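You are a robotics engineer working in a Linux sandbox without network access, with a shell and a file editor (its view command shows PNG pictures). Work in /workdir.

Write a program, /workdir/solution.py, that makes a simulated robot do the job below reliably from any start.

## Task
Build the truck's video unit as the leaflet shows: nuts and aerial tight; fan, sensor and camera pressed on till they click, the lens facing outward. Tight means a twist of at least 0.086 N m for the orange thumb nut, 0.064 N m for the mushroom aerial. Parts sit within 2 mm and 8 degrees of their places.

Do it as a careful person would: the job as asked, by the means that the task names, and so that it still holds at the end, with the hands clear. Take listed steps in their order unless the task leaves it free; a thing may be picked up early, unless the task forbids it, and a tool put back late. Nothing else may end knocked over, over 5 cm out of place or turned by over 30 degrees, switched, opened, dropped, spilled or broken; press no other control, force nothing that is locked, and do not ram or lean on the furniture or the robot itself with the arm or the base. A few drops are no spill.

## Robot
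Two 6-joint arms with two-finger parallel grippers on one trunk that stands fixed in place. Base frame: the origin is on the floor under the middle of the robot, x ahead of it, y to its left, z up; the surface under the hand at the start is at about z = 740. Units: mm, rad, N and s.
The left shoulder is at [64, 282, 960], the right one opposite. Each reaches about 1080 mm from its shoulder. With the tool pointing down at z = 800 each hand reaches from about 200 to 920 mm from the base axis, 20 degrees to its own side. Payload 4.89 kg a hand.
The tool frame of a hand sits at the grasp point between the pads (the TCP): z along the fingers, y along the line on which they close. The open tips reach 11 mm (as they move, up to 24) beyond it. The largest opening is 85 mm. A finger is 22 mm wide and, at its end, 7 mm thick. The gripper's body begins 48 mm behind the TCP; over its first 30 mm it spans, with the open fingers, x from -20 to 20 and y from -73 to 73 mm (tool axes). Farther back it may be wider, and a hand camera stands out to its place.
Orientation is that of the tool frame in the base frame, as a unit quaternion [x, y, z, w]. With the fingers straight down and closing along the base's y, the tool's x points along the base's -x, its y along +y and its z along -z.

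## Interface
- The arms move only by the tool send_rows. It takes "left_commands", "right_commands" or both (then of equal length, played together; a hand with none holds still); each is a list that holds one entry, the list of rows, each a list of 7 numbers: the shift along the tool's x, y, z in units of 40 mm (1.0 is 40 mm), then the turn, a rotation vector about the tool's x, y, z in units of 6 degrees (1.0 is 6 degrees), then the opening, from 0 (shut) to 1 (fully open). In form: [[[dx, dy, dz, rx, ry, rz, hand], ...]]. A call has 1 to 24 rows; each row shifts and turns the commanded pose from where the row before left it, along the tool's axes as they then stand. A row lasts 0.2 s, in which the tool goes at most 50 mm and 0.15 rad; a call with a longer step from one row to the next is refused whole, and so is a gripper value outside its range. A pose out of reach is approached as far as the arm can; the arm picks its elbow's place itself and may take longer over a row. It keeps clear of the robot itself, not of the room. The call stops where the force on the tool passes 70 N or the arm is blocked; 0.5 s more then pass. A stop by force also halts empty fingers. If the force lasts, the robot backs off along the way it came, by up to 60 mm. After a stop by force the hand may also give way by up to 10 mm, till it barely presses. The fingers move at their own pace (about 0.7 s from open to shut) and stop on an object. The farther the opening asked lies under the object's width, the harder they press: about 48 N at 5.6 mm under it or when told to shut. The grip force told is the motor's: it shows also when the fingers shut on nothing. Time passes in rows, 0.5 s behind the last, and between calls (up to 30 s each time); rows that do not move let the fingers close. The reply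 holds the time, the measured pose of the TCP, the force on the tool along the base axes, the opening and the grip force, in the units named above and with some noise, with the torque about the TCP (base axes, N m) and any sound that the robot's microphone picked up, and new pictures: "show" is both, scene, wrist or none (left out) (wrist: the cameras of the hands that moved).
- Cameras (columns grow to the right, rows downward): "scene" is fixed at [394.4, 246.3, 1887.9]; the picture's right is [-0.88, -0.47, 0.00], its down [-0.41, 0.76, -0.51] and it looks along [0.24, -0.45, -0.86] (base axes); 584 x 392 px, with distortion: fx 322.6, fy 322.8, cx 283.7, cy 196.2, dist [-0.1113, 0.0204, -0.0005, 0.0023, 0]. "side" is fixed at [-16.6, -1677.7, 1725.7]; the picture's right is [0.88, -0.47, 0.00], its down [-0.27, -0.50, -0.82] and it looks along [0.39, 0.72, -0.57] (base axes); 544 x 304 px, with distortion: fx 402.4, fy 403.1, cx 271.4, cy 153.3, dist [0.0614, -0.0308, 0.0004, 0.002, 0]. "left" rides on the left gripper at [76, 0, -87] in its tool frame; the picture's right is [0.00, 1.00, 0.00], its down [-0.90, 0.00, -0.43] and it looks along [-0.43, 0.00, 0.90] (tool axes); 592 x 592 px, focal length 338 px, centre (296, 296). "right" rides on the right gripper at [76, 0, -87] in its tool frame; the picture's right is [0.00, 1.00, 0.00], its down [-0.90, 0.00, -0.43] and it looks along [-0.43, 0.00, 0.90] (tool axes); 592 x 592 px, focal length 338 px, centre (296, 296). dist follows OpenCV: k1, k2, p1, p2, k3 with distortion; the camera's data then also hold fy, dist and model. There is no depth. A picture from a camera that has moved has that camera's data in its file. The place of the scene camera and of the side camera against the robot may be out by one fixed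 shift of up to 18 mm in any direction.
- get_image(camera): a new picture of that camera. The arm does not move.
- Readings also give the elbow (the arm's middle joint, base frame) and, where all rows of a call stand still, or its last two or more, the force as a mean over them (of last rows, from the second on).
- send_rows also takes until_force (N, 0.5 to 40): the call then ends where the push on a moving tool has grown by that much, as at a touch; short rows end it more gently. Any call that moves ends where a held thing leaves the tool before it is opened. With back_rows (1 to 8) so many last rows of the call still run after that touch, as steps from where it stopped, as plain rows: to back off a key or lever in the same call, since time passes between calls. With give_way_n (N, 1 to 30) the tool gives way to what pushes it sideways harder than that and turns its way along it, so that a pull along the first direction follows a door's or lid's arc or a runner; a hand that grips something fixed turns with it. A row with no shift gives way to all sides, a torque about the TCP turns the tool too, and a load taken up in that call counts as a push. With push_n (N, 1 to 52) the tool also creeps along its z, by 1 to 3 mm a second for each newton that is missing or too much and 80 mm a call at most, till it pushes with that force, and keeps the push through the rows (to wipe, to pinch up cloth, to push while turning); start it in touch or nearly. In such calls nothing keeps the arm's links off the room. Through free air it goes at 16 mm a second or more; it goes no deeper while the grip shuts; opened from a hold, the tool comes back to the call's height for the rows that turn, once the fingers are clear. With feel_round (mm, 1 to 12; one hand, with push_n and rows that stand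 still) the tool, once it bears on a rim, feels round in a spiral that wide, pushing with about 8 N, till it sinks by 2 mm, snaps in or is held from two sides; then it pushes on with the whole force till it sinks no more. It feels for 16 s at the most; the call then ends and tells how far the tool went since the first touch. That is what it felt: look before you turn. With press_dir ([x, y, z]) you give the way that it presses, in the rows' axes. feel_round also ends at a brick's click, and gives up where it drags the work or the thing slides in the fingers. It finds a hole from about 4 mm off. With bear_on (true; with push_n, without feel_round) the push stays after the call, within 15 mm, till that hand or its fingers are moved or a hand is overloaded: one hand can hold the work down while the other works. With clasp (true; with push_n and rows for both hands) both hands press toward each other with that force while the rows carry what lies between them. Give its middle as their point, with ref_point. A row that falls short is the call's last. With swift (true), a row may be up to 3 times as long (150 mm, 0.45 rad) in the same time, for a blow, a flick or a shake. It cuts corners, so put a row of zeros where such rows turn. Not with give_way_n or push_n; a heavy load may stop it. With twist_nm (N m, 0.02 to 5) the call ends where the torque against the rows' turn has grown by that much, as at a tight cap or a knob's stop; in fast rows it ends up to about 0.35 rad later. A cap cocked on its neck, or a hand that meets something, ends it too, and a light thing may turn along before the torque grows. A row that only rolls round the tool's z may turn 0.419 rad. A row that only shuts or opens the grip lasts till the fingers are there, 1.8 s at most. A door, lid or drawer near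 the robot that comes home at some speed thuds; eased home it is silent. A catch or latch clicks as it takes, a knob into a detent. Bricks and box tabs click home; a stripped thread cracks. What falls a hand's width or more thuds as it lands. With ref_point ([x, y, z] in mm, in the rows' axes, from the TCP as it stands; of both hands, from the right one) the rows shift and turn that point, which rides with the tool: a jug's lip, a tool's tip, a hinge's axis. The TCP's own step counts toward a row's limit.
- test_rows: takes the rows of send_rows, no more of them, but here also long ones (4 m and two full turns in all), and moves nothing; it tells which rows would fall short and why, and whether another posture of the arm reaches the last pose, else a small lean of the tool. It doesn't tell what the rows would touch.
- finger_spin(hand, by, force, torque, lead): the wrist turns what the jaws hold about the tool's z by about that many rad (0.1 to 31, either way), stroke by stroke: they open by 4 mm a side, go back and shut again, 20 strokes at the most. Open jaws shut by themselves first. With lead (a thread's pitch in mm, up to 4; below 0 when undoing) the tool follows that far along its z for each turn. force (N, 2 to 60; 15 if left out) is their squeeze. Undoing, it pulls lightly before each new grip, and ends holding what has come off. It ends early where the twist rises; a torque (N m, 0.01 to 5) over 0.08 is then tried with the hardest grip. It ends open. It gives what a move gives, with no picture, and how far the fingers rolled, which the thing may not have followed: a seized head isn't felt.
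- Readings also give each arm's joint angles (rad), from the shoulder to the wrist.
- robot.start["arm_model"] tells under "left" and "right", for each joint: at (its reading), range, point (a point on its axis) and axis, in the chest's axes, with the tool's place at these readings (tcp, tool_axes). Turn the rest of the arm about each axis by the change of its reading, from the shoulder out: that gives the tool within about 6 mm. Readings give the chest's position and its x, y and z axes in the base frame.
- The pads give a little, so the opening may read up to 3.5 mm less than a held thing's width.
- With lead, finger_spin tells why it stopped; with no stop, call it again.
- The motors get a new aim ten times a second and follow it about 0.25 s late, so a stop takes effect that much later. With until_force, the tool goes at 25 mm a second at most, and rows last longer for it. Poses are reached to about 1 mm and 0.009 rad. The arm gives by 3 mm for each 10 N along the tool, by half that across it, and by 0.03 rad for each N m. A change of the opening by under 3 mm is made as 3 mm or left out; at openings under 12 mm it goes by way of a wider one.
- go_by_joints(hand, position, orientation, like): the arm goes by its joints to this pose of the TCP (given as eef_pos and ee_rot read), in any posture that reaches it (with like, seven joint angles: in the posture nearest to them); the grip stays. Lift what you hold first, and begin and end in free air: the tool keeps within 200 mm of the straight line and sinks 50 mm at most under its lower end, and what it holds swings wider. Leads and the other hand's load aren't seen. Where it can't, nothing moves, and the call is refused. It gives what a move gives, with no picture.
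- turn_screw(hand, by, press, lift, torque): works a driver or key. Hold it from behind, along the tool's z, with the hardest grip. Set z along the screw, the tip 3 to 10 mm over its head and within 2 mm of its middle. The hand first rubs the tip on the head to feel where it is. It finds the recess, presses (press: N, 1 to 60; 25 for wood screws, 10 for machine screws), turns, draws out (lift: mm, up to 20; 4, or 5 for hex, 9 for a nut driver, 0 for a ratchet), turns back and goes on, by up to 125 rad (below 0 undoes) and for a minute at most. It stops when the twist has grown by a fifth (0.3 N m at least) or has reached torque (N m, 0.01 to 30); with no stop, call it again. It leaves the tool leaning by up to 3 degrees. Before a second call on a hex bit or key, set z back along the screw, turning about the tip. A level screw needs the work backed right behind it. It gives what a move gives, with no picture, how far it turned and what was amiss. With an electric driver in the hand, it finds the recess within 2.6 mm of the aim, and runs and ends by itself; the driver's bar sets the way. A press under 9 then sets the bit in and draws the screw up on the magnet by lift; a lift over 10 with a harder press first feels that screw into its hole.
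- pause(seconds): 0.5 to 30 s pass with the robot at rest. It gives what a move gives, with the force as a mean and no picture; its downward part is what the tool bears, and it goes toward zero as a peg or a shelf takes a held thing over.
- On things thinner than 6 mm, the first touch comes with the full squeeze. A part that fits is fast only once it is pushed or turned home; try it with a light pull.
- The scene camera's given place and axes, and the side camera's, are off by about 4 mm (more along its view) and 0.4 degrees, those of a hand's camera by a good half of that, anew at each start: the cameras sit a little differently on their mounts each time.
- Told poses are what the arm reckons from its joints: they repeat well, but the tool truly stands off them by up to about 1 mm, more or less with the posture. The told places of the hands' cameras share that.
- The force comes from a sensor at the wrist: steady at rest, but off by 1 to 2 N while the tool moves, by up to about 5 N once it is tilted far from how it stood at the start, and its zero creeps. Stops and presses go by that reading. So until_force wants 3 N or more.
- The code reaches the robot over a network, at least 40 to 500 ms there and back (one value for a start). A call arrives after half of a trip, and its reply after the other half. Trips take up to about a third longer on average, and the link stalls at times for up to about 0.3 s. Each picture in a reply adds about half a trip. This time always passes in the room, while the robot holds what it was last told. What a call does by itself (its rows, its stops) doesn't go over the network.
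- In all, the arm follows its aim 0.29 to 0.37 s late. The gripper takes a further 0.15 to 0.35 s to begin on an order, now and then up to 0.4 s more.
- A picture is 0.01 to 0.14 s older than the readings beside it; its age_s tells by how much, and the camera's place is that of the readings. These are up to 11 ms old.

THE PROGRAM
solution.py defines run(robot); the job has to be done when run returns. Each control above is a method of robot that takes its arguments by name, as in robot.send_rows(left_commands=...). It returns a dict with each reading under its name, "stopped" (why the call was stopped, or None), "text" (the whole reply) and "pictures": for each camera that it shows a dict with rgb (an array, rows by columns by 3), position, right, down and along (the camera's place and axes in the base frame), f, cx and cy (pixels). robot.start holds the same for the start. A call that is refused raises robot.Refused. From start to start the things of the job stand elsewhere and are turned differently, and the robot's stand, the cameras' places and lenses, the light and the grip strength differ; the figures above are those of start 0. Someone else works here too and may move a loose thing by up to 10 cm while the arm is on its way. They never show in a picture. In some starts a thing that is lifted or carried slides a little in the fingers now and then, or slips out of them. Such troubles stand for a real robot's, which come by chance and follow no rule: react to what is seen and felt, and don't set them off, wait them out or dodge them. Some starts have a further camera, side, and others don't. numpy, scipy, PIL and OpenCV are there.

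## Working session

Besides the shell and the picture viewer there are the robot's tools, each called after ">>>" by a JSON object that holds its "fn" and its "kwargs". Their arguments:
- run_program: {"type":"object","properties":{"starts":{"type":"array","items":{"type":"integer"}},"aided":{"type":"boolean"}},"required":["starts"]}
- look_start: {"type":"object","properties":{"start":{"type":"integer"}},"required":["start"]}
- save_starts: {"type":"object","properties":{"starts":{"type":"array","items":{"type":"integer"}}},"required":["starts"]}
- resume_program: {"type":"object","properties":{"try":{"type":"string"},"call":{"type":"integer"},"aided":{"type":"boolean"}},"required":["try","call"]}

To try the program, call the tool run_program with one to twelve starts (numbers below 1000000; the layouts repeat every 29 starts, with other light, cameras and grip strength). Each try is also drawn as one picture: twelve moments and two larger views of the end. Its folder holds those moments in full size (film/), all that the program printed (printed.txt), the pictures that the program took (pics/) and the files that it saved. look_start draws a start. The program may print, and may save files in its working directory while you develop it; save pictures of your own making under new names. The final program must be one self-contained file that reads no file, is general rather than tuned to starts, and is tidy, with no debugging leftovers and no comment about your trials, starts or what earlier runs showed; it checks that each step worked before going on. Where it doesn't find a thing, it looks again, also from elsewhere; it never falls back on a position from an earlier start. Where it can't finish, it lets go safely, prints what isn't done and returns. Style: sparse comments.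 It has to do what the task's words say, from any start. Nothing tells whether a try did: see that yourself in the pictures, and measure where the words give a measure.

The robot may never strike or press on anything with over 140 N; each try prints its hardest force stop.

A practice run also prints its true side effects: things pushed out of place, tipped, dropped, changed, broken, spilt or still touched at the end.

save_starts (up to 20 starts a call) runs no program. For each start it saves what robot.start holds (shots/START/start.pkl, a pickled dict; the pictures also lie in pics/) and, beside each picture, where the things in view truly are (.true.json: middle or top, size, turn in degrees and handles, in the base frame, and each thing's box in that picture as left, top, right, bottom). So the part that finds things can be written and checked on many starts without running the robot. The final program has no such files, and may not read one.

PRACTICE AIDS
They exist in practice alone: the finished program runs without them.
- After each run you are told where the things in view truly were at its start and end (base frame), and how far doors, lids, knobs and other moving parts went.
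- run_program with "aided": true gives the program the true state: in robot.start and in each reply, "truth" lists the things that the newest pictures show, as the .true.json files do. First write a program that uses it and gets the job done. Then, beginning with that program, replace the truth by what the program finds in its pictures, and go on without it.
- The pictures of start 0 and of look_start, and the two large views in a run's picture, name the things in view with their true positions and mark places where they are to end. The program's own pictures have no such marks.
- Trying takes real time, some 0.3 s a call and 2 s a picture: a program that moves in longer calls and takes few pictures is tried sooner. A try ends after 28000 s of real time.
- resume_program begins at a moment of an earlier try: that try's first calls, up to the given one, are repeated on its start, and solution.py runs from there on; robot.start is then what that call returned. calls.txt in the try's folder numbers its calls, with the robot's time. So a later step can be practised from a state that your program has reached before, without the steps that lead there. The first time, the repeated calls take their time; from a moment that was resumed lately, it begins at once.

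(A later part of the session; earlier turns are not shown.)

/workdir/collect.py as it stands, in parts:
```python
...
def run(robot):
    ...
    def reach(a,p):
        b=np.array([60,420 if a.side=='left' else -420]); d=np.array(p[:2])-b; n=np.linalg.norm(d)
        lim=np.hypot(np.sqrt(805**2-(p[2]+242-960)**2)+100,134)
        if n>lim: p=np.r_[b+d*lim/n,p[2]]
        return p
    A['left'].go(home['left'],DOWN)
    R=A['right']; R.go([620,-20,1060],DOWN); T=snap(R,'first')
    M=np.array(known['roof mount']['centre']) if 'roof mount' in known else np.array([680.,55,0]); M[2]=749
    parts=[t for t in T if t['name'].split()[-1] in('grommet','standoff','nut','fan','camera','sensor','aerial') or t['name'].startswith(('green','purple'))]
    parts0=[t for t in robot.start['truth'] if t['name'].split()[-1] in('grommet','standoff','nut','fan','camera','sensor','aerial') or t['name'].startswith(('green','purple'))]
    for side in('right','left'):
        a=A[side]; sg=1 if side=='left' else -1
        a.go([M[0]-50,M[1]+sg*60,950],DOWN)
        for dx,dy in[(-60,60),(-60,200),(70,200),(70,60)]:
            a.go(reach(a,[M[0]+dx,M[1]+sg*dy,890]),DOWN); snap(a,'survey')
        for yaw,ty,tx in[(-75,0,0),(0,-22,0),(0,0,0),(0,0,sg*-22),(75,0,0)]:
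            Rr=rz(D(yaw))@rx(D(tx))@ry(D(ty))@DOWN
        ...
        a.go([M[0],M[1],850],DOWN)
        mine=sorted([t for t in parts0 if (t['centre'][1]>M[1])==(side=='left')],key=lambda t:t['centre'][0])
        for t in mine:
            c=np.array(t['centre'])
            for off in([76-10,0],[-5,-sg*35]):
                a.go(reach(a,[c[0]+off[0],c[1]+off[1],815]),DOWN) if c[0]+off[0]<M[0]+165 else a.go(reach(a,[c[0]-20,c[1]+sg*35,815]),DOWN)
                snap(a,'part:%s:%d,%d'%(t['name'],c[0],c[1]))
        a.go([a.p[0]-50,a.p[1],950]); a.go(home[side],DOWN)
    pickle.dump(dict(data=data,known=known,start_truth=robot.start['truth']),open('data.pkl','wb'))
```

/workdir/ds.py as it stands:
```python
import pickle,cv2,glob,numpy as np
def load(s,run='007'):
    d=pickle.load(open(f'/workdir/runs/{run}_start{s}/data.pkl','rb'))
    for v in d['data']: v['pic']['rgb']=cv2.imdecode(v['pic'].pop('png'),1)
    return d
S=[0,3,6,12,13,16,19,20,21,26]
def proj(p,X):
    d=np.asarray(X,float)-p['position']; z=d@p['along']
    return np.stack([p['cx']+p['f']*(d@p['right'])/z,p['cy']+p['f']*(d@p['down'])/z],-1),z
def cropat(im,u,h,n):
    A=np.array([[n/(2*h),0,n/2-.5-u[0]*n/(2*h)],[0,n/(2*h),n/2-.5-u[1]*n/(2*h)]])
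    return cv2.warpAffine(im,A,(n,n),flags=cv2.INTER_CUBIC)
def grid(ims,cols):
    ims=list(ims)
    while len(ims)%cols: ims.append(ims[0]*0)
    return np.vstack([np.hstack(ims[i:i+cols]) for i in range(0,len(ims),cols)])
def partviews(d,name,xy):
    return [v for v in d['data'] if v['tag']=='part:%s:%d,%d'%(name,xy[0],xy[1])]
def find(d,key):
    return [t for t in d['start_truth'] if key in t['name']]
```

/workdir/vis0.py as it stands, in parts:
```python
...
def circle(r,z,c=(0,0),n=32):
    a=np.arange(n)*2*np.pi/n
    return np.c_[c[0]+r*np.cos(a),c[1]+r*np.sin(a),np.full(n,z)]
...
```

View /workdir/v/a.png

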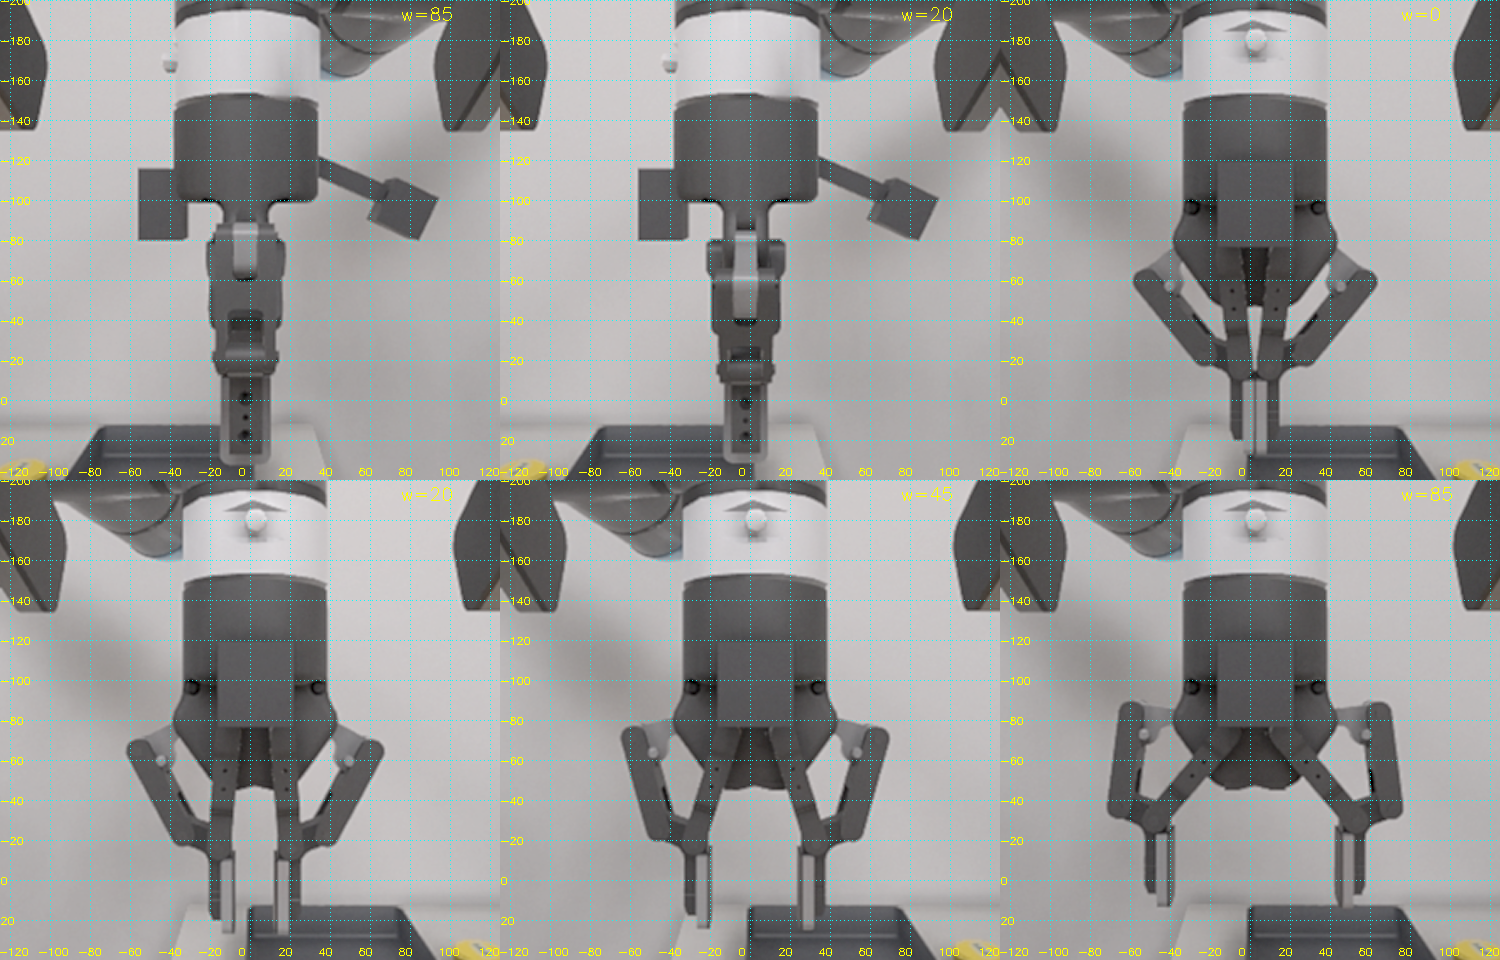

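```bash
cd /workdir
cat > p1_vision.py <<'E'
"""Builds the truck's video unit: finds the parts with the hand cameras, stacks them on the mount, tightens and presses them."""
from collections import namedtuple

import cv2
import numpy as np
from scipy.spatial.transform import Rotation

cv2.setNumThreads(1)

EX, EY, EZ = np.eye(3)
DOWN = np.diag([-1., 1., -1.])
TABLE_Z = 740.
BOARD = np.array([500., 224., 6.])
PLATE = np.array([156., 64., 5.])


# ---------------------------------------------------------------- geometry

def rot(v):
    return cv2.Rodrigues(np.asarray(v, float))[0]


def rotvec(R):
    return Rotation.from_matrix(R).as_rotvec()


def about(axis, degrees):
    return rot(axis * np.radians(degrees))


def unit(v):
    return v / max(np.linalg.norm(v), 1e-9)


def angle(a, b):
    return np.degrees(np.arccos(np.clip(unit(a) @ unit(b), -1, 1)))


def swing(a, b):
    """The least rotation that takes direction a to direction b."""
    return about(unit(np.cross(a, b)), angle(a, b))


def heading(v):
    return np.degrees(np.arctan2(v[1], v[0]))


class Pose:
    def __init__(self, R, t):
        self.R, self.t = np.array(R, float), np.array(t, float)

    def __call__(self, points):
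        return np.asarray(points, float) @ self.R.T + self.t

    def __mul__(self, other):
        return Pose(self.R @ other.R, self(other.t))

    def inv(self):
        return Pose(self.R.T, -self.R.T @ self.t)

    def shifted(self, v):
        return Pose(self.R, self.t + v)

    def turned(self, R, pivot):
        return Pose(R @ self.R, pivot + R @ (self.t - pivot))


def ring(r, z, x=0., y=0., n=28):
    a = np.arange(n) * 2 * np.pi / n
    return np.c_[x + r * np.cos(a), y + r * np.sin(a), np.full(n, z)]


def lathe(*profile, x=0., y=0.):
    return np.vstack([ring(r * 1.004, z, x, y) for r, z in profile])


def box(xs, ys, zs):
    return np.array([(x, y, z) for x in xs for y in ys for z in zs], float)


def slab(lx, ly, r, *zs):
    corner = ring(r, 0, n=12)
    flat = np.vstack([corner + [sx * (lx / 2 - r), sy * (ly / 2 - r), 0] for sx in (-1, 1) for sy in (-1, 1)])
    flat = flat[cv2.convexHull(flat[:, :2].astype(np.float32), returnPoints=False)[:, 0]]
    return np.vstack([flat + z * EZ for z in zs])


def tip_z(opening):
    """How far the finger tips reach beyond the TCP."""
    return np.sqrt(57.5 ** 2 - (opening / 2 - 5.5) ** 2) - 33.2


def hand_hulls(opening):
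    w, t = opening / 2, tip_z(opening)
    elbow = 62 + .13 * opening
    finger = [box((-11, 11), (w, w + 7), (t - 38, t)),
              box((-8, 8), (w + 5, w + 12.5), (t - 40, t - 6)),
              np.vstack([box((-15, 15), (w, w + 13), [t - 36]), box((-19, 19), (.3 * w, 24), [-80])]),
              np.vstack([box((-14, 14), (w + 5, w + 29), [t - 42]), box((-19, 19), (24, elbow), (-57 - .25 * opening, -80))])]
    return finger + [h * [1, -1, 1] for h in finger] + [box((-19, 19), (-40, 40), (-46, -80))]


# ---------------------------------------------------------------- the parts, each from convex pieces, origin under its middle

Piece = namedtuple('Piece', 'points colour facing', defaults=[None])
STUDS = [(-20, -20), (20, 20), (-20, 20), (20, -20)]


def bores(r, *zs):
    return [Piece(ring(r, z), 'hole', EZ if z else -EZ) for z in zs]


def circuit(colour, block, top):
    eyes = [Piece(ring(4.5, 2, x, y), 'gold', EZ) for x, y in STUDS]
    return [Piece(slab(52, 52, 3, 0, 2), colour), Piece(box((-block, block), (-block, block), (2, top)), None)] + eyes


def camera_pieces():
    body = box((-10, 10), (-12, 12), (0, 28))
    lens = lathe((6.75, 10), (6.75, 19.5))[:, [2, 1, 0]] * [-1, 1, 1] + 18 * EZ
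    return [Piece(body, 'white'), Piece(lens, 'black'), Piece(body[body[:, 2] > 0], 'crease', EZ)]


SHAPES = {
    'grommet': [Piece(lathe((5.75, 0), (5.75, 10)), 'red')] + bores(2.15, 0, 10),
    'standoff': [Piece(lathe((5, 0), (5, 14)), 'brass')] + bores(2.2, 0, 14),
    'nut': [Piece(lathe((8, 3), (8, 20)), 'orange'), Piece(lathe((5.25, 0), (5.25, 3)), 'orange')] + bores(2.2, 0, 20),
    'aerial': [Piece(lathe((7, 48), (11, 51.5), (11, 63.5), (7.5, 67)), 'red'), Piece(lathe((4, 10), (4, 48)), 'black'),
               Piece(lathe((7, 0), (7, 10)), 'brass')],
    'green board': circuit('green', 9, 13),
    'purple board': circuit('purple', 12, 12),
    'fan': [Piece(lathe((16, 0), (16, 11)), 'black'), Piece(ring(16, 11), 'crease', EZ)],
    'sensor': [Piece(lathe((12, 6), (12, 9), (10, 12), (5, 14)), 'brass'), Piece(lathe((12, 0), (12, 6)), 'black')],
    'camera': camera_pieces(),
    'plate': [Piece(slab(*PLATE[:2], 4, 0), 'blue', EZ)],
}
HEIGHT = {kind: max(p.points[:, 2].max() for p in pieces) for kind, pieces in SHAPES.items()}


class Part:
    def __init__(self, kind, pose, score=0.):
        self.kind, self.pose, self.score = kind, pose, score

    @property
    def middle(self):
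        return self.pose(EZ * HEIGHT[self.kind] / 2)

    @property
    def axis(self):
        return self.pose.R[:, 2]

    def hulls(self):
        return [self.pose(p.points) for p in SHAPES[self.kind] if p.facing is None]

    def lowest(self):
        return min(h[:, 2].min() for h in self.hulls())


# ---------------------------------------------------------------- pictures

def tones(rgb, wood):
    """Two log colour ratios and the log brightness, each against the wooden board."""
    r, g, b = np.moveaxis(np.log(np.maximum(rgb, 0) + np.float32(4)), -1, 0)
    return r - g - wood[0], g - b - wood[1], g - wood[2]


def likeness(colour, a, b, light):
    least = np.minimum
    margin = {
        'red': lambda: least(a - .4, .6 * (a - .25) - b),
        'orange': lambda: least(least(a - .16 - .13 * b, .5 * (b - .45 * (a - .05))), a - .2),
        'brass': lambda: least(least(.6 * (b - .2), .2 + .14 * b - a), a + .2),
        'gold': lambda: least(a + .22, b + .25),
        'green': lambda: least(-.3 - a, b + .22),
        'purple': lambda: least(-.52 - b, a + .22),
        'blue': lambda: least(least(-.25 - a, -.22 - b), .3 * (light + 1.3)),
        'black': lambda: least(.3 * (-.75 - light), .2 - np.maximum(abs(a + .1), .7 * abs(b + .25))),
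        'white': lambda: least(.3 * (light + .9), .14 - np.maximum(abs(a + .13), abs(b + .25))),
        'wood': lambda: least(.11 - abs(a - .02), .16 - abs(b - .02)),
    }[colour]()
    return np.clip(.5 + 8 * margin, 0, 1)


class Eye:
    """What is known of one hand camera: its offset on its mount and the board's colour in it."""

    def __init__(self):
        self.offset = np.zeros(6)
        self.wood = np.float32([.18, .36, 4.85])


class View:
    def __init__(self, picture, eye, tool, opening):
        self.rgb = cv2.GaussianBlur(np.asarray(picture['rgb']), (0, 0), .6)
        self.eye, self.tool, self.opening, self.f = eye, tool, opening, picture['f']
        self.centre = np.array([picture['cx'], picture['cy']]) - .5
        u, _, v = np.linalg.svd(np.c_[picture['right'], picture['down'], picture['along']])
        self.told = Pose(u @ v, picture['position'])
        self.aim()

    def aim(self):
        self.pose = self.told * Pose(rot(self.eye.offset[3:]), self.eye.offset[:3])
        hidden = self.cover([self.tool(h) for h in hand_hulls(self.opening)], 2)
        hidden[:3] = hidden[-3:] = hidden[:, :3] = hidden[:, -3:] = 1
        self.hidden = hidden

    def project(self, points):
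        d = (points - self.pose.t) @ self.pose.R
        return self.centre + self.f * d[..., :2] / np.maximum(d[..., 2:], 5)

    def depth(self, point):
        return (point - self.pose.t) @ self.pose.R[:, 2]

    def at_height(self, pixels, z):
        p = (np.asarray(pixels, float) - self.centre) / self.f
        ray = np.concatenate([p, np.ones_like(p[..., :1])], -1) @ self.pose.R.T
        return self.pose.t + ray * ((z - self.pose.t[2]) / np.minimum(ray[..., 2:], -1e-3))

    def cover(self, hulls, grow=0):
        mask = np.zeros(self.rgb.shape[:2], np.uint8)
        for h in hulls:
            cv2.fillConvexPoly(mask, cv2.convexHull(np.int32(np.round(self.project(h) * 8))), 1, shift=3)
        return cv2.dilate(mask, np.ones((2 * grow + 1,) * 2, np.uint8))

    def sees(self, pixels):
        p = np.clip(np.round(pixels).astype(int), 0, np.array(self.hidden.shape[::-1]) - 1)
        return self.hidden[p[..., 1], p[..., 0]] == 0

    def sample(self, pixels):
        p = np.float32(pixels)
        return np.float32(cv2.remap(self.rgb, p[..., 0], p[..., 1], cv2.INTER_CUBIC, borderMode=cv2.BORDER_REPLICATE))

    def like(self, colour, points):
        return likeness(colour, *tones(self.sample(self.project(points)[None])[0], self.eye.wood))

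    def rate(self, points, normals):
        """Pixels moved along the normals for each millimetre that the points move."""
        d = (points - self.pose.t) @ self.pose.R
        return (np.c_[normals, -(normals * d[:, :2]).sum(1) / d[:, 2]] * (self.f / d[:, 2:])) @ self.pose.R.T


# ---------------------------------------------------------------- fitting shapes to edges

def outline(pieces, pose, view):
    """Yields each piece with the points and picture normals of its visible outline."""
    eye = pose.inv()(view.pose.t)
    shown = []
    for piece in pieces:
        if piece.facing is not None and unit(eye - piece.points.mean(0)) @ piece.facing < .25:
            continue
        points = pose(piece.points)
        pixels = view.project(points)
        order = cv2.convexHull(np.float32(pixels), returnPoints=False)[:, 0]
        points, pixels = points[order], pixels[order]
        edge = np.roll(pixels, -1, 0) - pixels
        length = np.hypot(*edge.T) + 1e-9
        shown.append((piece, points, pixels, length, edge[:, ::-1] * [1, -1] / length[:, None]))
    for piece, points, _, length, normals in shown:
        if piece.colour is None:
            continue
        ends = np.cumsum(length)
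        count = int(np.clip(ends[-1] / 2.5, 12, 48 + ends[-1] / 12))
        s = (np.arange(count) + .5) * ends[-1] / count
        k = np.searchsorted(ends, s)
        back = ((ends[k] - s) / length[k])[:, None]
        spots = points[k] * back + points[(k + 1) % len(points)] * (1 - back)
        pixels = view.project(spots)
        keep = view.sees(pixels)
        for other, _, corners, _, sides in shown:
            if other is not piece and other.facing is None and (piece.facing is None or other is not pieces[0]):
                keep &= (pixels @ sides.T - (corners * sides).sum(1)).max(1) > .8
        if keep.any():
            yield piece, spots[keep], normals[k][keep]


def edges(view, colour, spots, normals, span):
    """How far along each normal the colour's edge lies, in pixels, and how clear it is."""
    steps = np.arange(-span - 3, span + 3.1, .5)
    rgb = view.sample(view.project(spots)[:, None] + normals[:, None] * steps[:, None])
    a, b, light = tones(rgb, view.eye.wood)
    slope = np.linalg.norm(rgb[:, 6:-4] - rgb[:, 4:-6], axis=2) / np.sqrt(rgb[:, 5:-5].mean(2) + 20)
    here, before, after = slope[:, 1:-1], slope[:, :-2], slope[:, 2:]

    def inside(v):
        return (v[:, 1:-11] + v[:, 3:-9]) / 2

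    def outside(v):
        return (v[:, 9:-3] + v[:, 11:-1]) / 2

    if colour == 'hole':
        bright = np.log(rgb.max(2) + 4)
        step = np.clip((outside(bright) - inside(bright)) * 3, 0, 1)
    elif colour == 'crease':
        step = np.full(here.shape, .5)
    else:
        like = likeness(colour, a, b, light)
        step = inside(like) * (1 - (.3 if colour == 'white' else .9) * outside(like))
    clear = (.03 + step) * here / (here + 1) * ((here >= before) & (here > after))
    best = (clear * np.sqrt(here) * np.exp(-.5 * (steps[6:-6] / span) ** 2)).argmax(1)
    pick = np.arange(len(best)), best
    bend = np.minimum(before[pick] - 2 * here[pick] + after[pick], -1e-6)
    return steps[6:-6][best] + np.clip(.25 * (before[pick] - after[pick]) / bend, -.3, .3), clear[pick]


def matches(kind, pose, view, span):
    """Outline points, their picture rates, edge offsets, weights, and which of them bound a solid."""
    rows = []
    for piece, spots, normals in outline(SHAPES[kind], pose, view):
        offset, weight = edges(view, piece.colour, spots, normals, span)
        rows.append((spots, view.rate(spots, normals), offset, weight, np.full(len(spots), piece.colour not in ('hole', 'crease', 'gold'))))
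    return [np.concatenate(c) for c in zip(*rows)]


def fit(kind, pose, views, shift=(8, 8, 4), turn=(25, 25, 25), axes=np.eye(3), spans=(6, 4, 3, 2, 2)):
    """Draws a shape onto its edges in the views; shift (mm) and turn (degrees) say how freely along the given axes."""
    frame = np.kron(np.eye(2), axes)
    prior = np.zeros((7, 7))
    prior[:6, :6] = frame @ np.diag(1 / np.r_[shift, np.radians(turn)] ** 2) @ frame.T
    prior[6, 6] = 1 / .15 ** 2
    part, total = Part(kind, pose), np.zeros(7)
    for span in spans:
        found = [m for m in (matches(kind, part.pose, v, span) for v in views) if m]
        if not found:
            return Part(kind, pose)
        spots, rate, offset, weight, solid = (np.concatenate(c) for c in zip(*found))
        J = np.c_[rate, np.cross(spots - part.middle, rate), solid]
        offset, step = offset - solid * total[6], np.zeros(7)
        for scale in (.7 * span, .4 * span, .25 * span):
            w = weight / (1 + ((offset - J @ step) / scale) ** 2) ** 2
            step = np.linalg.solve((J.T * w) @ J + prior, (J.T * w) @ offset - prior @ total)
        total += step
        part.pose = part.pose.turned(rot(step[3:6]), part.middle).shifted(step[:3])
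        part.score = (weight * np.exp(-.5 * ((offset - J @ step) / .6) ** 2)).sum() / (len(weight) + 8)
    return part
E
cat > dv.py <<'E'
from ds import *
import p1_vision as V
from p1_vision import *
CAL=pickle.load(open('cal.pkl','rb'))
NAME={'red grommet':'grommet','brass standoff':'standoff','orange thumb nut':'nut','mushroom aerial':'aerial','green power board':'green board','purple transmitter board':'purple board','round fan':'fan','yellow position sensor':'sensor','white camera':'camera'}
def getviews(s):
    d=load(s); eyes={}
    for side in('left','right'):
        e=Eye(); e.offset=np.array(CAL[(s,side)][2]); eyes[side]=e
    for v in d['data']: v['view']=View(v['pic'],eyes[v['side']],Pose(v['R'],v['p']),v['w'])
    for side in eyes:
        c=CAL[(s,side)][0]; out=[]
        P=np.array([[x,y,746] for x in np.r_[-90:-50:4,50:90:4] for y in range(-100,100,4)])+[c[0],c[1],0]
        for v in d['data']:
            if v['side']==side and v['tag']=='calib':
                u=v['view'].project(P); ok=v['view'].sees(u)
                out.append(np.array(tones(v['view'].sample(u[None])[0],np.zeros(3))).T[ok])
        eyes[side].wood=np.float32(np.median(np.vstack(out),0))
    return d
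def draw(view,part,h=None,n=200,centre=None):
    c=part.middle if centre is None else centre
    u=view.project(c); h=(h or 12+HEIGHT[part.kind]*.45+(22 if 'board' in part.kind else 8 if part.kind in('fan','sensor') else 0))*338/view.depth(c)
    im=cropat(view.rgb,u,h,n).copy(); k=n/(2*h)
    for p,X,nn in outline(SHAPES[part.kind],part.pose,view):
        for q in (view.project(X)-u)*k+n/2-.5: cv2.circle(im,tuple(np.int32(q*8)),6,(0,255,255),-1,cv2.LINE_AA,3)
    return im
E
cat > t.py <<'E'
from dv import *
ims=[]
cols={'red':(255,0,0),'orange':(255,128,0),'brass':(255,255,0),'green':(0,200,0),'purple':(160,0,255),'blue':(0,160,255),'black':(0,0,0),'white':(230,230,230),'wood':(150,120,90)}
for s,k in [(0,2),(6,3),(21,2)]:
    d=getviews(s)
    v=[v for v in d['data'] if v['tag']=='survey'][k]['view']
    T=tones(np.float32(v.rgb),v.eye.wood)
    o=np.full(v.rgb.shape,100,np.uint8)
    for c in ['wood','white','black','blue','purple','green','brass','orange','red']: o[likeness(c,*T)>.5]=cols[c]
    o[v.hidden>0]=o[v.hidden>0]//2+(0,60,60)
    ims+=[v.rgb[:480],o[:480]]
cv2.imwrite('v/a.png',grid(ims[0::2]+ims[1::2],3)[...,::-1])
E
python t.py
```

```text
(no output)
```

View /workdir/v/a.png

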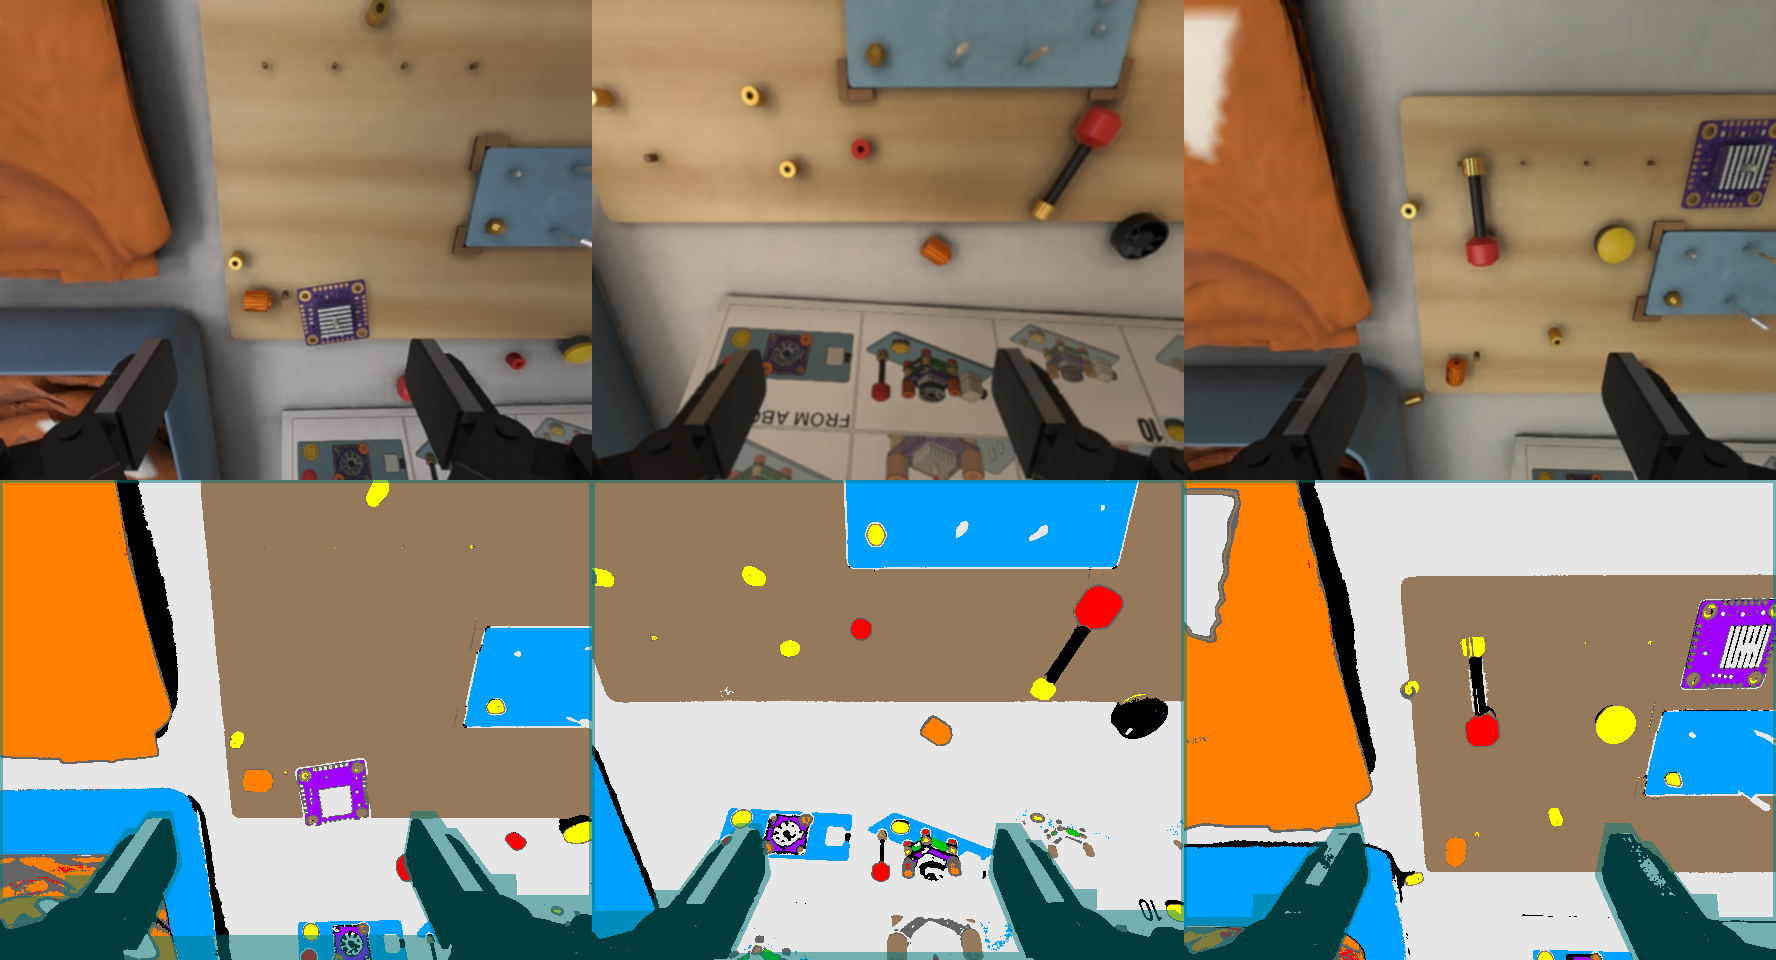

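```bash
cd /workdir && python - <<'E'
s=open('p1_vision.py').read()
s=s.replace("""        'brass': lambda: least(least(.6 * (b - .2), .2 + .14 * b - a), a + .2),""","""        'brass': lambda: least(least(.6 * (b - .2 + np.clip(light - .3, 0, .3)), .2 + .14 * b - a), a + .2),""")
s+='''

# ---------------------------------------------------------------- finding the parts

# kind: the colour that gives it away, that patch's least and greatest area (mm2), and how many there are
CLUES = {
    'green board': ('green', 1000, 3600, 1), 'purple board': ('purple', 1000, 3600, 1), 'aerial': ('red', 220, 700, 1),
    'fan': ('black', 500, 1700, 1), 'sensor': ('brass', 270, 750, 1), 'camera': ('black', 30, 330, 1),
    'nut': ('orange', 130, 520, 2), 'grommet': ('red', 55, 280, 4), 'standoff': ('brass', 35, 260, 4),
}
LYING = about(EY, 90)


def patches(view, mask, z):
    """The middle, area and long direction of each patch of a mask, as if it lay at height z."""
    mask = cv2.morphologyEx(np.uint8(mask), cv2.MORPH_OPEN, np.ones((3, 3), np.uint8))
    mask = cv2.morphologyEx(mask, cv2.MORPH_CLOSE, np.ones((3, 3), np.uint8))
    for contour in cv2.findContours(mask, cv2.RETR_EXTERNAL, cv2.CHAIN_APPROX_SIMPLE)[0]:
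        pixels = cv2.convexHull(contour)[:, 0]
        flat = np.float32(view.at_height(pixels, z)[:, :2])
        middle, _, yaw = cv2.minAreaRect(flat)
        yield np.r_[middle, z], cv2.contourArea(flat), yaw


def guesses(kind, spot, yaw):
    """Poses in which a part could show its telling colour at that spot."""
    def put(R, anchor):
        return Pose(R, spot - R @ np.array(anchor, float))

    middle = EZ * HEIGHT[kind] / 2
    if 'board' in kind:
        return [put(about(EZ, yaw), (0, 0, 2))]
    if kind in ('fan', 'sensor'):
        return [put(np.eye(3), 1.3 * middle)]
    if kind == 'camera':
        return [put(about(EZ, a) @ about(EY, lean), (-15, 0, 18)) for a in range(0, 360, 20) for lean in (-30, 0, 30)]
    if kind == 'aerial':
        return [put(about(EZ, a) @ about(EY, 86), (0, 0, 57)) for a in range(0, 360, 6)]
    turns = range(0, 360 if kind == 'nut' else 180, 45)
    return [put(np.eye(3), middle)] + [put(about(EZ, a) @ LYING, middle) for a in turns] + [put(DOWN, middle)] * (kind == 'nut')


def colour_match(kind, pose, views):
    """How much of each piece's place in the views has that piece's colour; the worst piece counts."""
    shares = []
    for piece in SHAPES[kind]:
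        if piece.facing is None and piece.colour:
            points = pose(.7 * piece.points[::3] + .3 * piece.points.mean(0))
            points = np.vstack([points, (points + points.mean(0)) / 2])
            seen = np.concatenate([v.like(piece.colour, points)[v.sees(v.project(points))] for v in views])
            shares.append(seen.mean() if len(seen) else 0)
    return min(shares)


def fit_best(kind, poses, views):
    if len(poses) > 12:
        poses = sorted(poses, key=lambda p: -colour_match(kind, p, views))[:10 if kind == 'camera' else 2]
    tries = sorted((fit(kind, p, views, shift=(8, 8, 6), spans=(7, 5, 3)) for p in poses), key=lambda p: -p.score)
    return max((fit(kind, p.pose, views, spans=(3, 2, 2)) for p in tries[:3]), key=lambda p: p.score)


def best_views(views, spot, count=3):
    around = spot + ring(9, 0, n=6)
    usable = [v for v in views if v.sees(v.project(around)).sum() >= 4]
    return sorted(usable, key=lambda v: np.linalg.norm(v.pose.t - spot) + 40 * (~v.sees(v.project(around))).sum())[:count]


def find_parts(views, wanted, known, least_score=.3):
    """All loose parts that the views show at spots for which wanted(spot) holds; known hulls are passed over."""
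    z = TABLE_Z + 11
    colours = [tones(np.float32(v.rgb), v.eye.wood) for v in views]
    taken = [v.cover(known, 2) | v.hidden for v in views]
    parts = []
    for kind, (colour, smallest, largest, _) in CLUES.items():
        masks = [likeness(colour, *c) > .5 for c in colours]
        tried = []
        while True:
            spots = [(np.linalg.norm(spot - v.pose.t), spot, yaw) for v, mask, used in zip(views, masks, taken)
                     for spot, area, yaw in patches(v, mask & (used == 0), z + 10 * (kind == 'camera'))
                     if smallest < area < largest and wanted(spot) and all(np.linalg.norm(spot - t) > 4 for t in tried)]
            if not spots:
                break
            _, spot, yaw = min(spots, key=lambda s: s[0])
            tried.append(spot)
            near = best_views(views, spot)
            if not near:
                continue
            part = fit_best(kind, guesses(kind, spot, yaw), near)
            if part.score > least_score and TABLE_Z - 4 < part.lowest() < TABLE_Z + 16 and colour_match(kind, part.pose, near) > .25:
                parts.append(part)
                for v, used in zip(views, taken):
                    used |= v.cover(part.hulls(), 2)
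    return parts
'''
open('p1_vision.py','w').write(s)
E
cat > t.py <<'E'
from dv import *
import time,sys
for s in S:
    d=getviews(s); M=np.r_[CAL[(s,'right')][0]]
    views=[v['view'] for v in d['data'] if v['tag']=='survey']
    t0=time.time()
    known=[box((-36,36),(-82,82),(0,14))+M,box((-22,22),(-22,22),(0,40))+M]
    P=find_parts(views,lambda p:abs(p[0]-M[0])<200 and abs(p[1]-M[1])<310,known,.15)
    T=[t for t in d['known'].values() if t['name'] in NAME]; T={(t['name'],tuple(t['centre'])):t for v in d['data'] if v['tag']=='survey' for t in v['truth'] if t['name'] in NAME}
    T=list(T.values()); out=[]
    for p in P:
        c=[t for t in T if NAME[t['name']]==p.kind]; t=min(c,key=lambda t:np.linalg.norm(p.middle-t['centre'])) if c else None
        e=np.linalg.norm(p.middle-t['centre']) if t else 99
        tl=angle(p.axis,EZ); 
        out.append('%s %.2f e%.0f t%.0f/%s'%(p.kind[:4],p.score,e,tl,t['tilt'] if t else ''))
    print(s,'%.1fs'%(time.time()-t0),len(P),'; '.join(out))
E
python t.py
```

```text
0 2.5s 16 gree 0.50 e2 t10/10; purp 0.40 e4 t0/0; aeri 0.44 e4 t85/86; fan 0.39 e2 t1/0; came 0.48 e6 t1/0; nut 0.56 e2 t88/90; grom 0.62 e2 t2/0; grom 0.62 e2 t1/0; grom 0.45 e3 t3/0; grom 0.49 e1 t2/0; stan 0.28 e2 t3/0; stan 0.34 e2 t2/0; stan 0.49 e1 t1/0; stan 0.48 e1 t5/0; stan 0.19 e125 t75/0; stan 0.21 e114 t78/0
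3 2.5s 14 gree 0.53 e2 t0/0; aeri 0.45 e1 t86/86; fan 0.44 e1 t1/0; came 0.32 e4 t17/23; nut 0.51 e1 t91/90; nut 0.47 e2 t91/90; grom 0.69 e2 t1/0; grom 0.67 e1 t0/0; grom 0.68 e2 t4/0; grom 0.46 e1 t2/0; stan 0.35 e2 t2/0; stan 0.33 e1 t1/0; stan 0.52 e2 t2/0; stan 0.40 e2 t2/0
6 1.5s 13 gree 0.50 e2 t0/0; aeri 0.36 e4 t90/86; fan 0.27 e1 t5/14; came 0.23 e6 t6/20; nut 0.57 e1 t67/66; nut 0.28 e2 t98/90; grom 0.35 e1 t3/0; grom 0.49 e1 t5/0; grom 0.60 e1 t89/90; grom 0.45 e1 t93/90; stan 0.35 e1 t4/0; stan 0.37 e1 t3/0; stan 0.36 e1 t2/0
12 2.4s 17 gree 0.28 e1 t1/0; gree 0.17 e219 t8/0; aeri 0.54 e1 t85/86; fan 0.28 e1 t8/0; came 0.19 e10 t26/0; nut 0.51 e7 t104/90; nut 0.47 e2 t93/90; grom 0.58 e0 t1/0; grom 0.58 e1 t91/90; grom 0.46 e0 t5/0; grom 0.50 e0 t2/0; grom 0.19 e218 t62/0; stan 0.36 e2 t15/0; stan 0.56 e0 t1/0; stan 0.52 e6 t2/0; stan 0.39 e1 t97/90; stan 0.28 e144 t70/0
13 1.8s 15 gree 0.43 e1 t0/0; aeri 0.59 e2 t92/92; fan 0.41 e2 t2/0; came 0.34 e5 t1/0; nut 0.48 e1 t91/90; nut 0.60 e2 t89/90; grom 0.42 e0 t0/0; grom 0.55 e2 t0/0; grom 0.57 e1 t1/0; grom 0.57 e1 t0/0; stan 0.30 e1 t3/0; stan 0.21 e173 t19/0; stan 0.39 e0 t3/0; stan 0.48 e1 t1/0; stan 0.39 e1 t3/0
16 2.7s 18 gree 0.37 e1 t1/0; gree 0.19 e189 t8/0; aeri 0.47 e1 t85/86; fan 0.24 e5 t2/20; came 0.25 e5 t28/47; came 0.28 e185 t26/47; came 0.21 e182 t17/47; nut 0.38 e3 t87/90; grom 0.52 e1 t2/0; grom 0.73 e2 t1/0; grom 0.68 e2 t2/0; grom 0.54 e1 t2/0; grom 0.25 e108 t6/0; grom 0.25 e111 t88/0; stan 0.40 e2 t90/90; stan 0.44 e1 t2/0; stan 0.44 e1 t1/0; stan 0.44 e1 t2/0
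19 2.1s 14 gree 0.50 e2 t6/6; aeri 0.59 e1 t79/79; fan 0.29 e1 t6/0; came 0.41 e6 t0/0; nut 0.37 e1 t110/90; nut 0.34 e3 t120/90; grom 0.43 e2 t2/0; grom 0.45 e2 t2/0; grom 0.58 e1 t1/0; grom 0.45 e1 t1/0; stan 0.47 e1 t4/0; stan 0.31 e5 t0/0; stan 0.36 e1 t5/0; stan 0.40 e1 t1/0
20 1.7s 15 gree 0.52 e1 t0/0; aeri 0.40 e1 t87/86; fan 0.29 e2 t13/21; came 0.19 e233 t31/24; nut 0.59 e1 t90/90; nut 0.51 e2 t86/90; grom 0.70 e2 t1/0; grom 0.57 e1 t1/0; grom 0.58 e1 t1/0; grom 0.58 e1 t2/0; stan 0.59 e1 t0/0; stan 0.31 e192 t16/0; stan 0.59 e1 t1/0; stan 0.49 e1 t3/0; stan 0.45 e2 t101/90
21 2.1s 16 gree 0.40 e2 t1/0; gree 0.17 e157 t4/0; aeri 0.50 e2 t85/86; fan 0.40 e1 t13/12; came 0.20 e14 t28/0; came 0.21 e99 t34/0; nut 0.39 e1 t90/90; nut 0.55 e3 t98/90; grom 0.66 e2 t1/0; grom 0.60 e2 t1/0; grom 0.59 e2 t1/0; grom 0.58 e3 t2/0; stan 0.44 e2 t3/0; stan 0.52 e1 t0/0; stan 0.34 e3 t6/0; stan 0.31 e3 t101/90
26 2.0s 18 gree 0.50 e2 t0/0; aeri 0.45 e1 t86/86; fan 0.25 e4 t7/0; came 0.42 e6 t0/0; nut 0.43 e1 t90/90; nut 0.58 e2 t91/90; grom 0.38 e2 t93/90; grom 0.60 e2 t1/0; grom 0.65 e2 t1/0; grom 0.52 e3 t5/0; grom 0.20 e86 t99/0; stan 0.34 e2 t3/0; stan 0.33 e1 t3/0; stan 0.31 e2 t80/90; stan 0.30 e2 t3/0; stan 0.18 e172 t95/0; stan 0.19 e160 t92/0; stan 0.23 e170 t87/0
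```

```bash
cd /workdir && cat > t2.py <<'E'
from dv import *
import time,sys
kinds=sys.argv[1].split(','); N=int(sys.argv[2]) if len(sys.argv)>2 else 10
ims=[]
for s in S:
    d=getviews(s)
    for t in d['start_truth']:
        k=NAME.get(t['name'])
        if k not in kinds: continue
        vs=partviews(d,t['name'],t['centre'])
        if not vs: continue
        tt=[x for v in vs for x in v['truth'] if x['name']==t['name']]
        if not tt: continue
        t=min(tt,key=lambda x:np.linalg.norm(np.array(x['centre'])-t['centre']))
        views=[v['view'] for v in vs]; c=np.array(t['centre'])
        col,lo,hi,_=CLUES[k]
        sp=[(np.linalg.norm(p-c),p,y) for v in views for p,a,y in patches(v,(likeness(col,*tones(np.float32(v.rgb),v.eye.wood))>.5)&(v.hidden==0),751+10*(k=='camera')) if lo<a<hi]
        if not sp: print(s,k,'no patch'); continue
        _,p,y=min(sp,key=lambda x:x[0])
        P=fit_best(k,guesses(k,p,y),views)
        ims.append(np.hstack([draw(v,P,n=175) for v in views]))
        cv2.putText(ims[-1],'%d %.2f c%.2f t%.0f/%d low%.1f'%(s,P.score,colour_match(k,P.pose,views),angle(P.axis,EZ),t['tilt'],P.lowest()),(3,12),0,.45,(255,255,255),1)
        cv2.putText(ims[-1],'%.1f %.1f %.1f'%tuple(P.middle-c),(3,170),0,.45,(255,255,255),1)
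cv2.imwrite('v/a.png',grid(ims[:N],5)[...,::-1])
E
python t2.py "purple board,sensor,camera" 30
```

```text
(no output)
```

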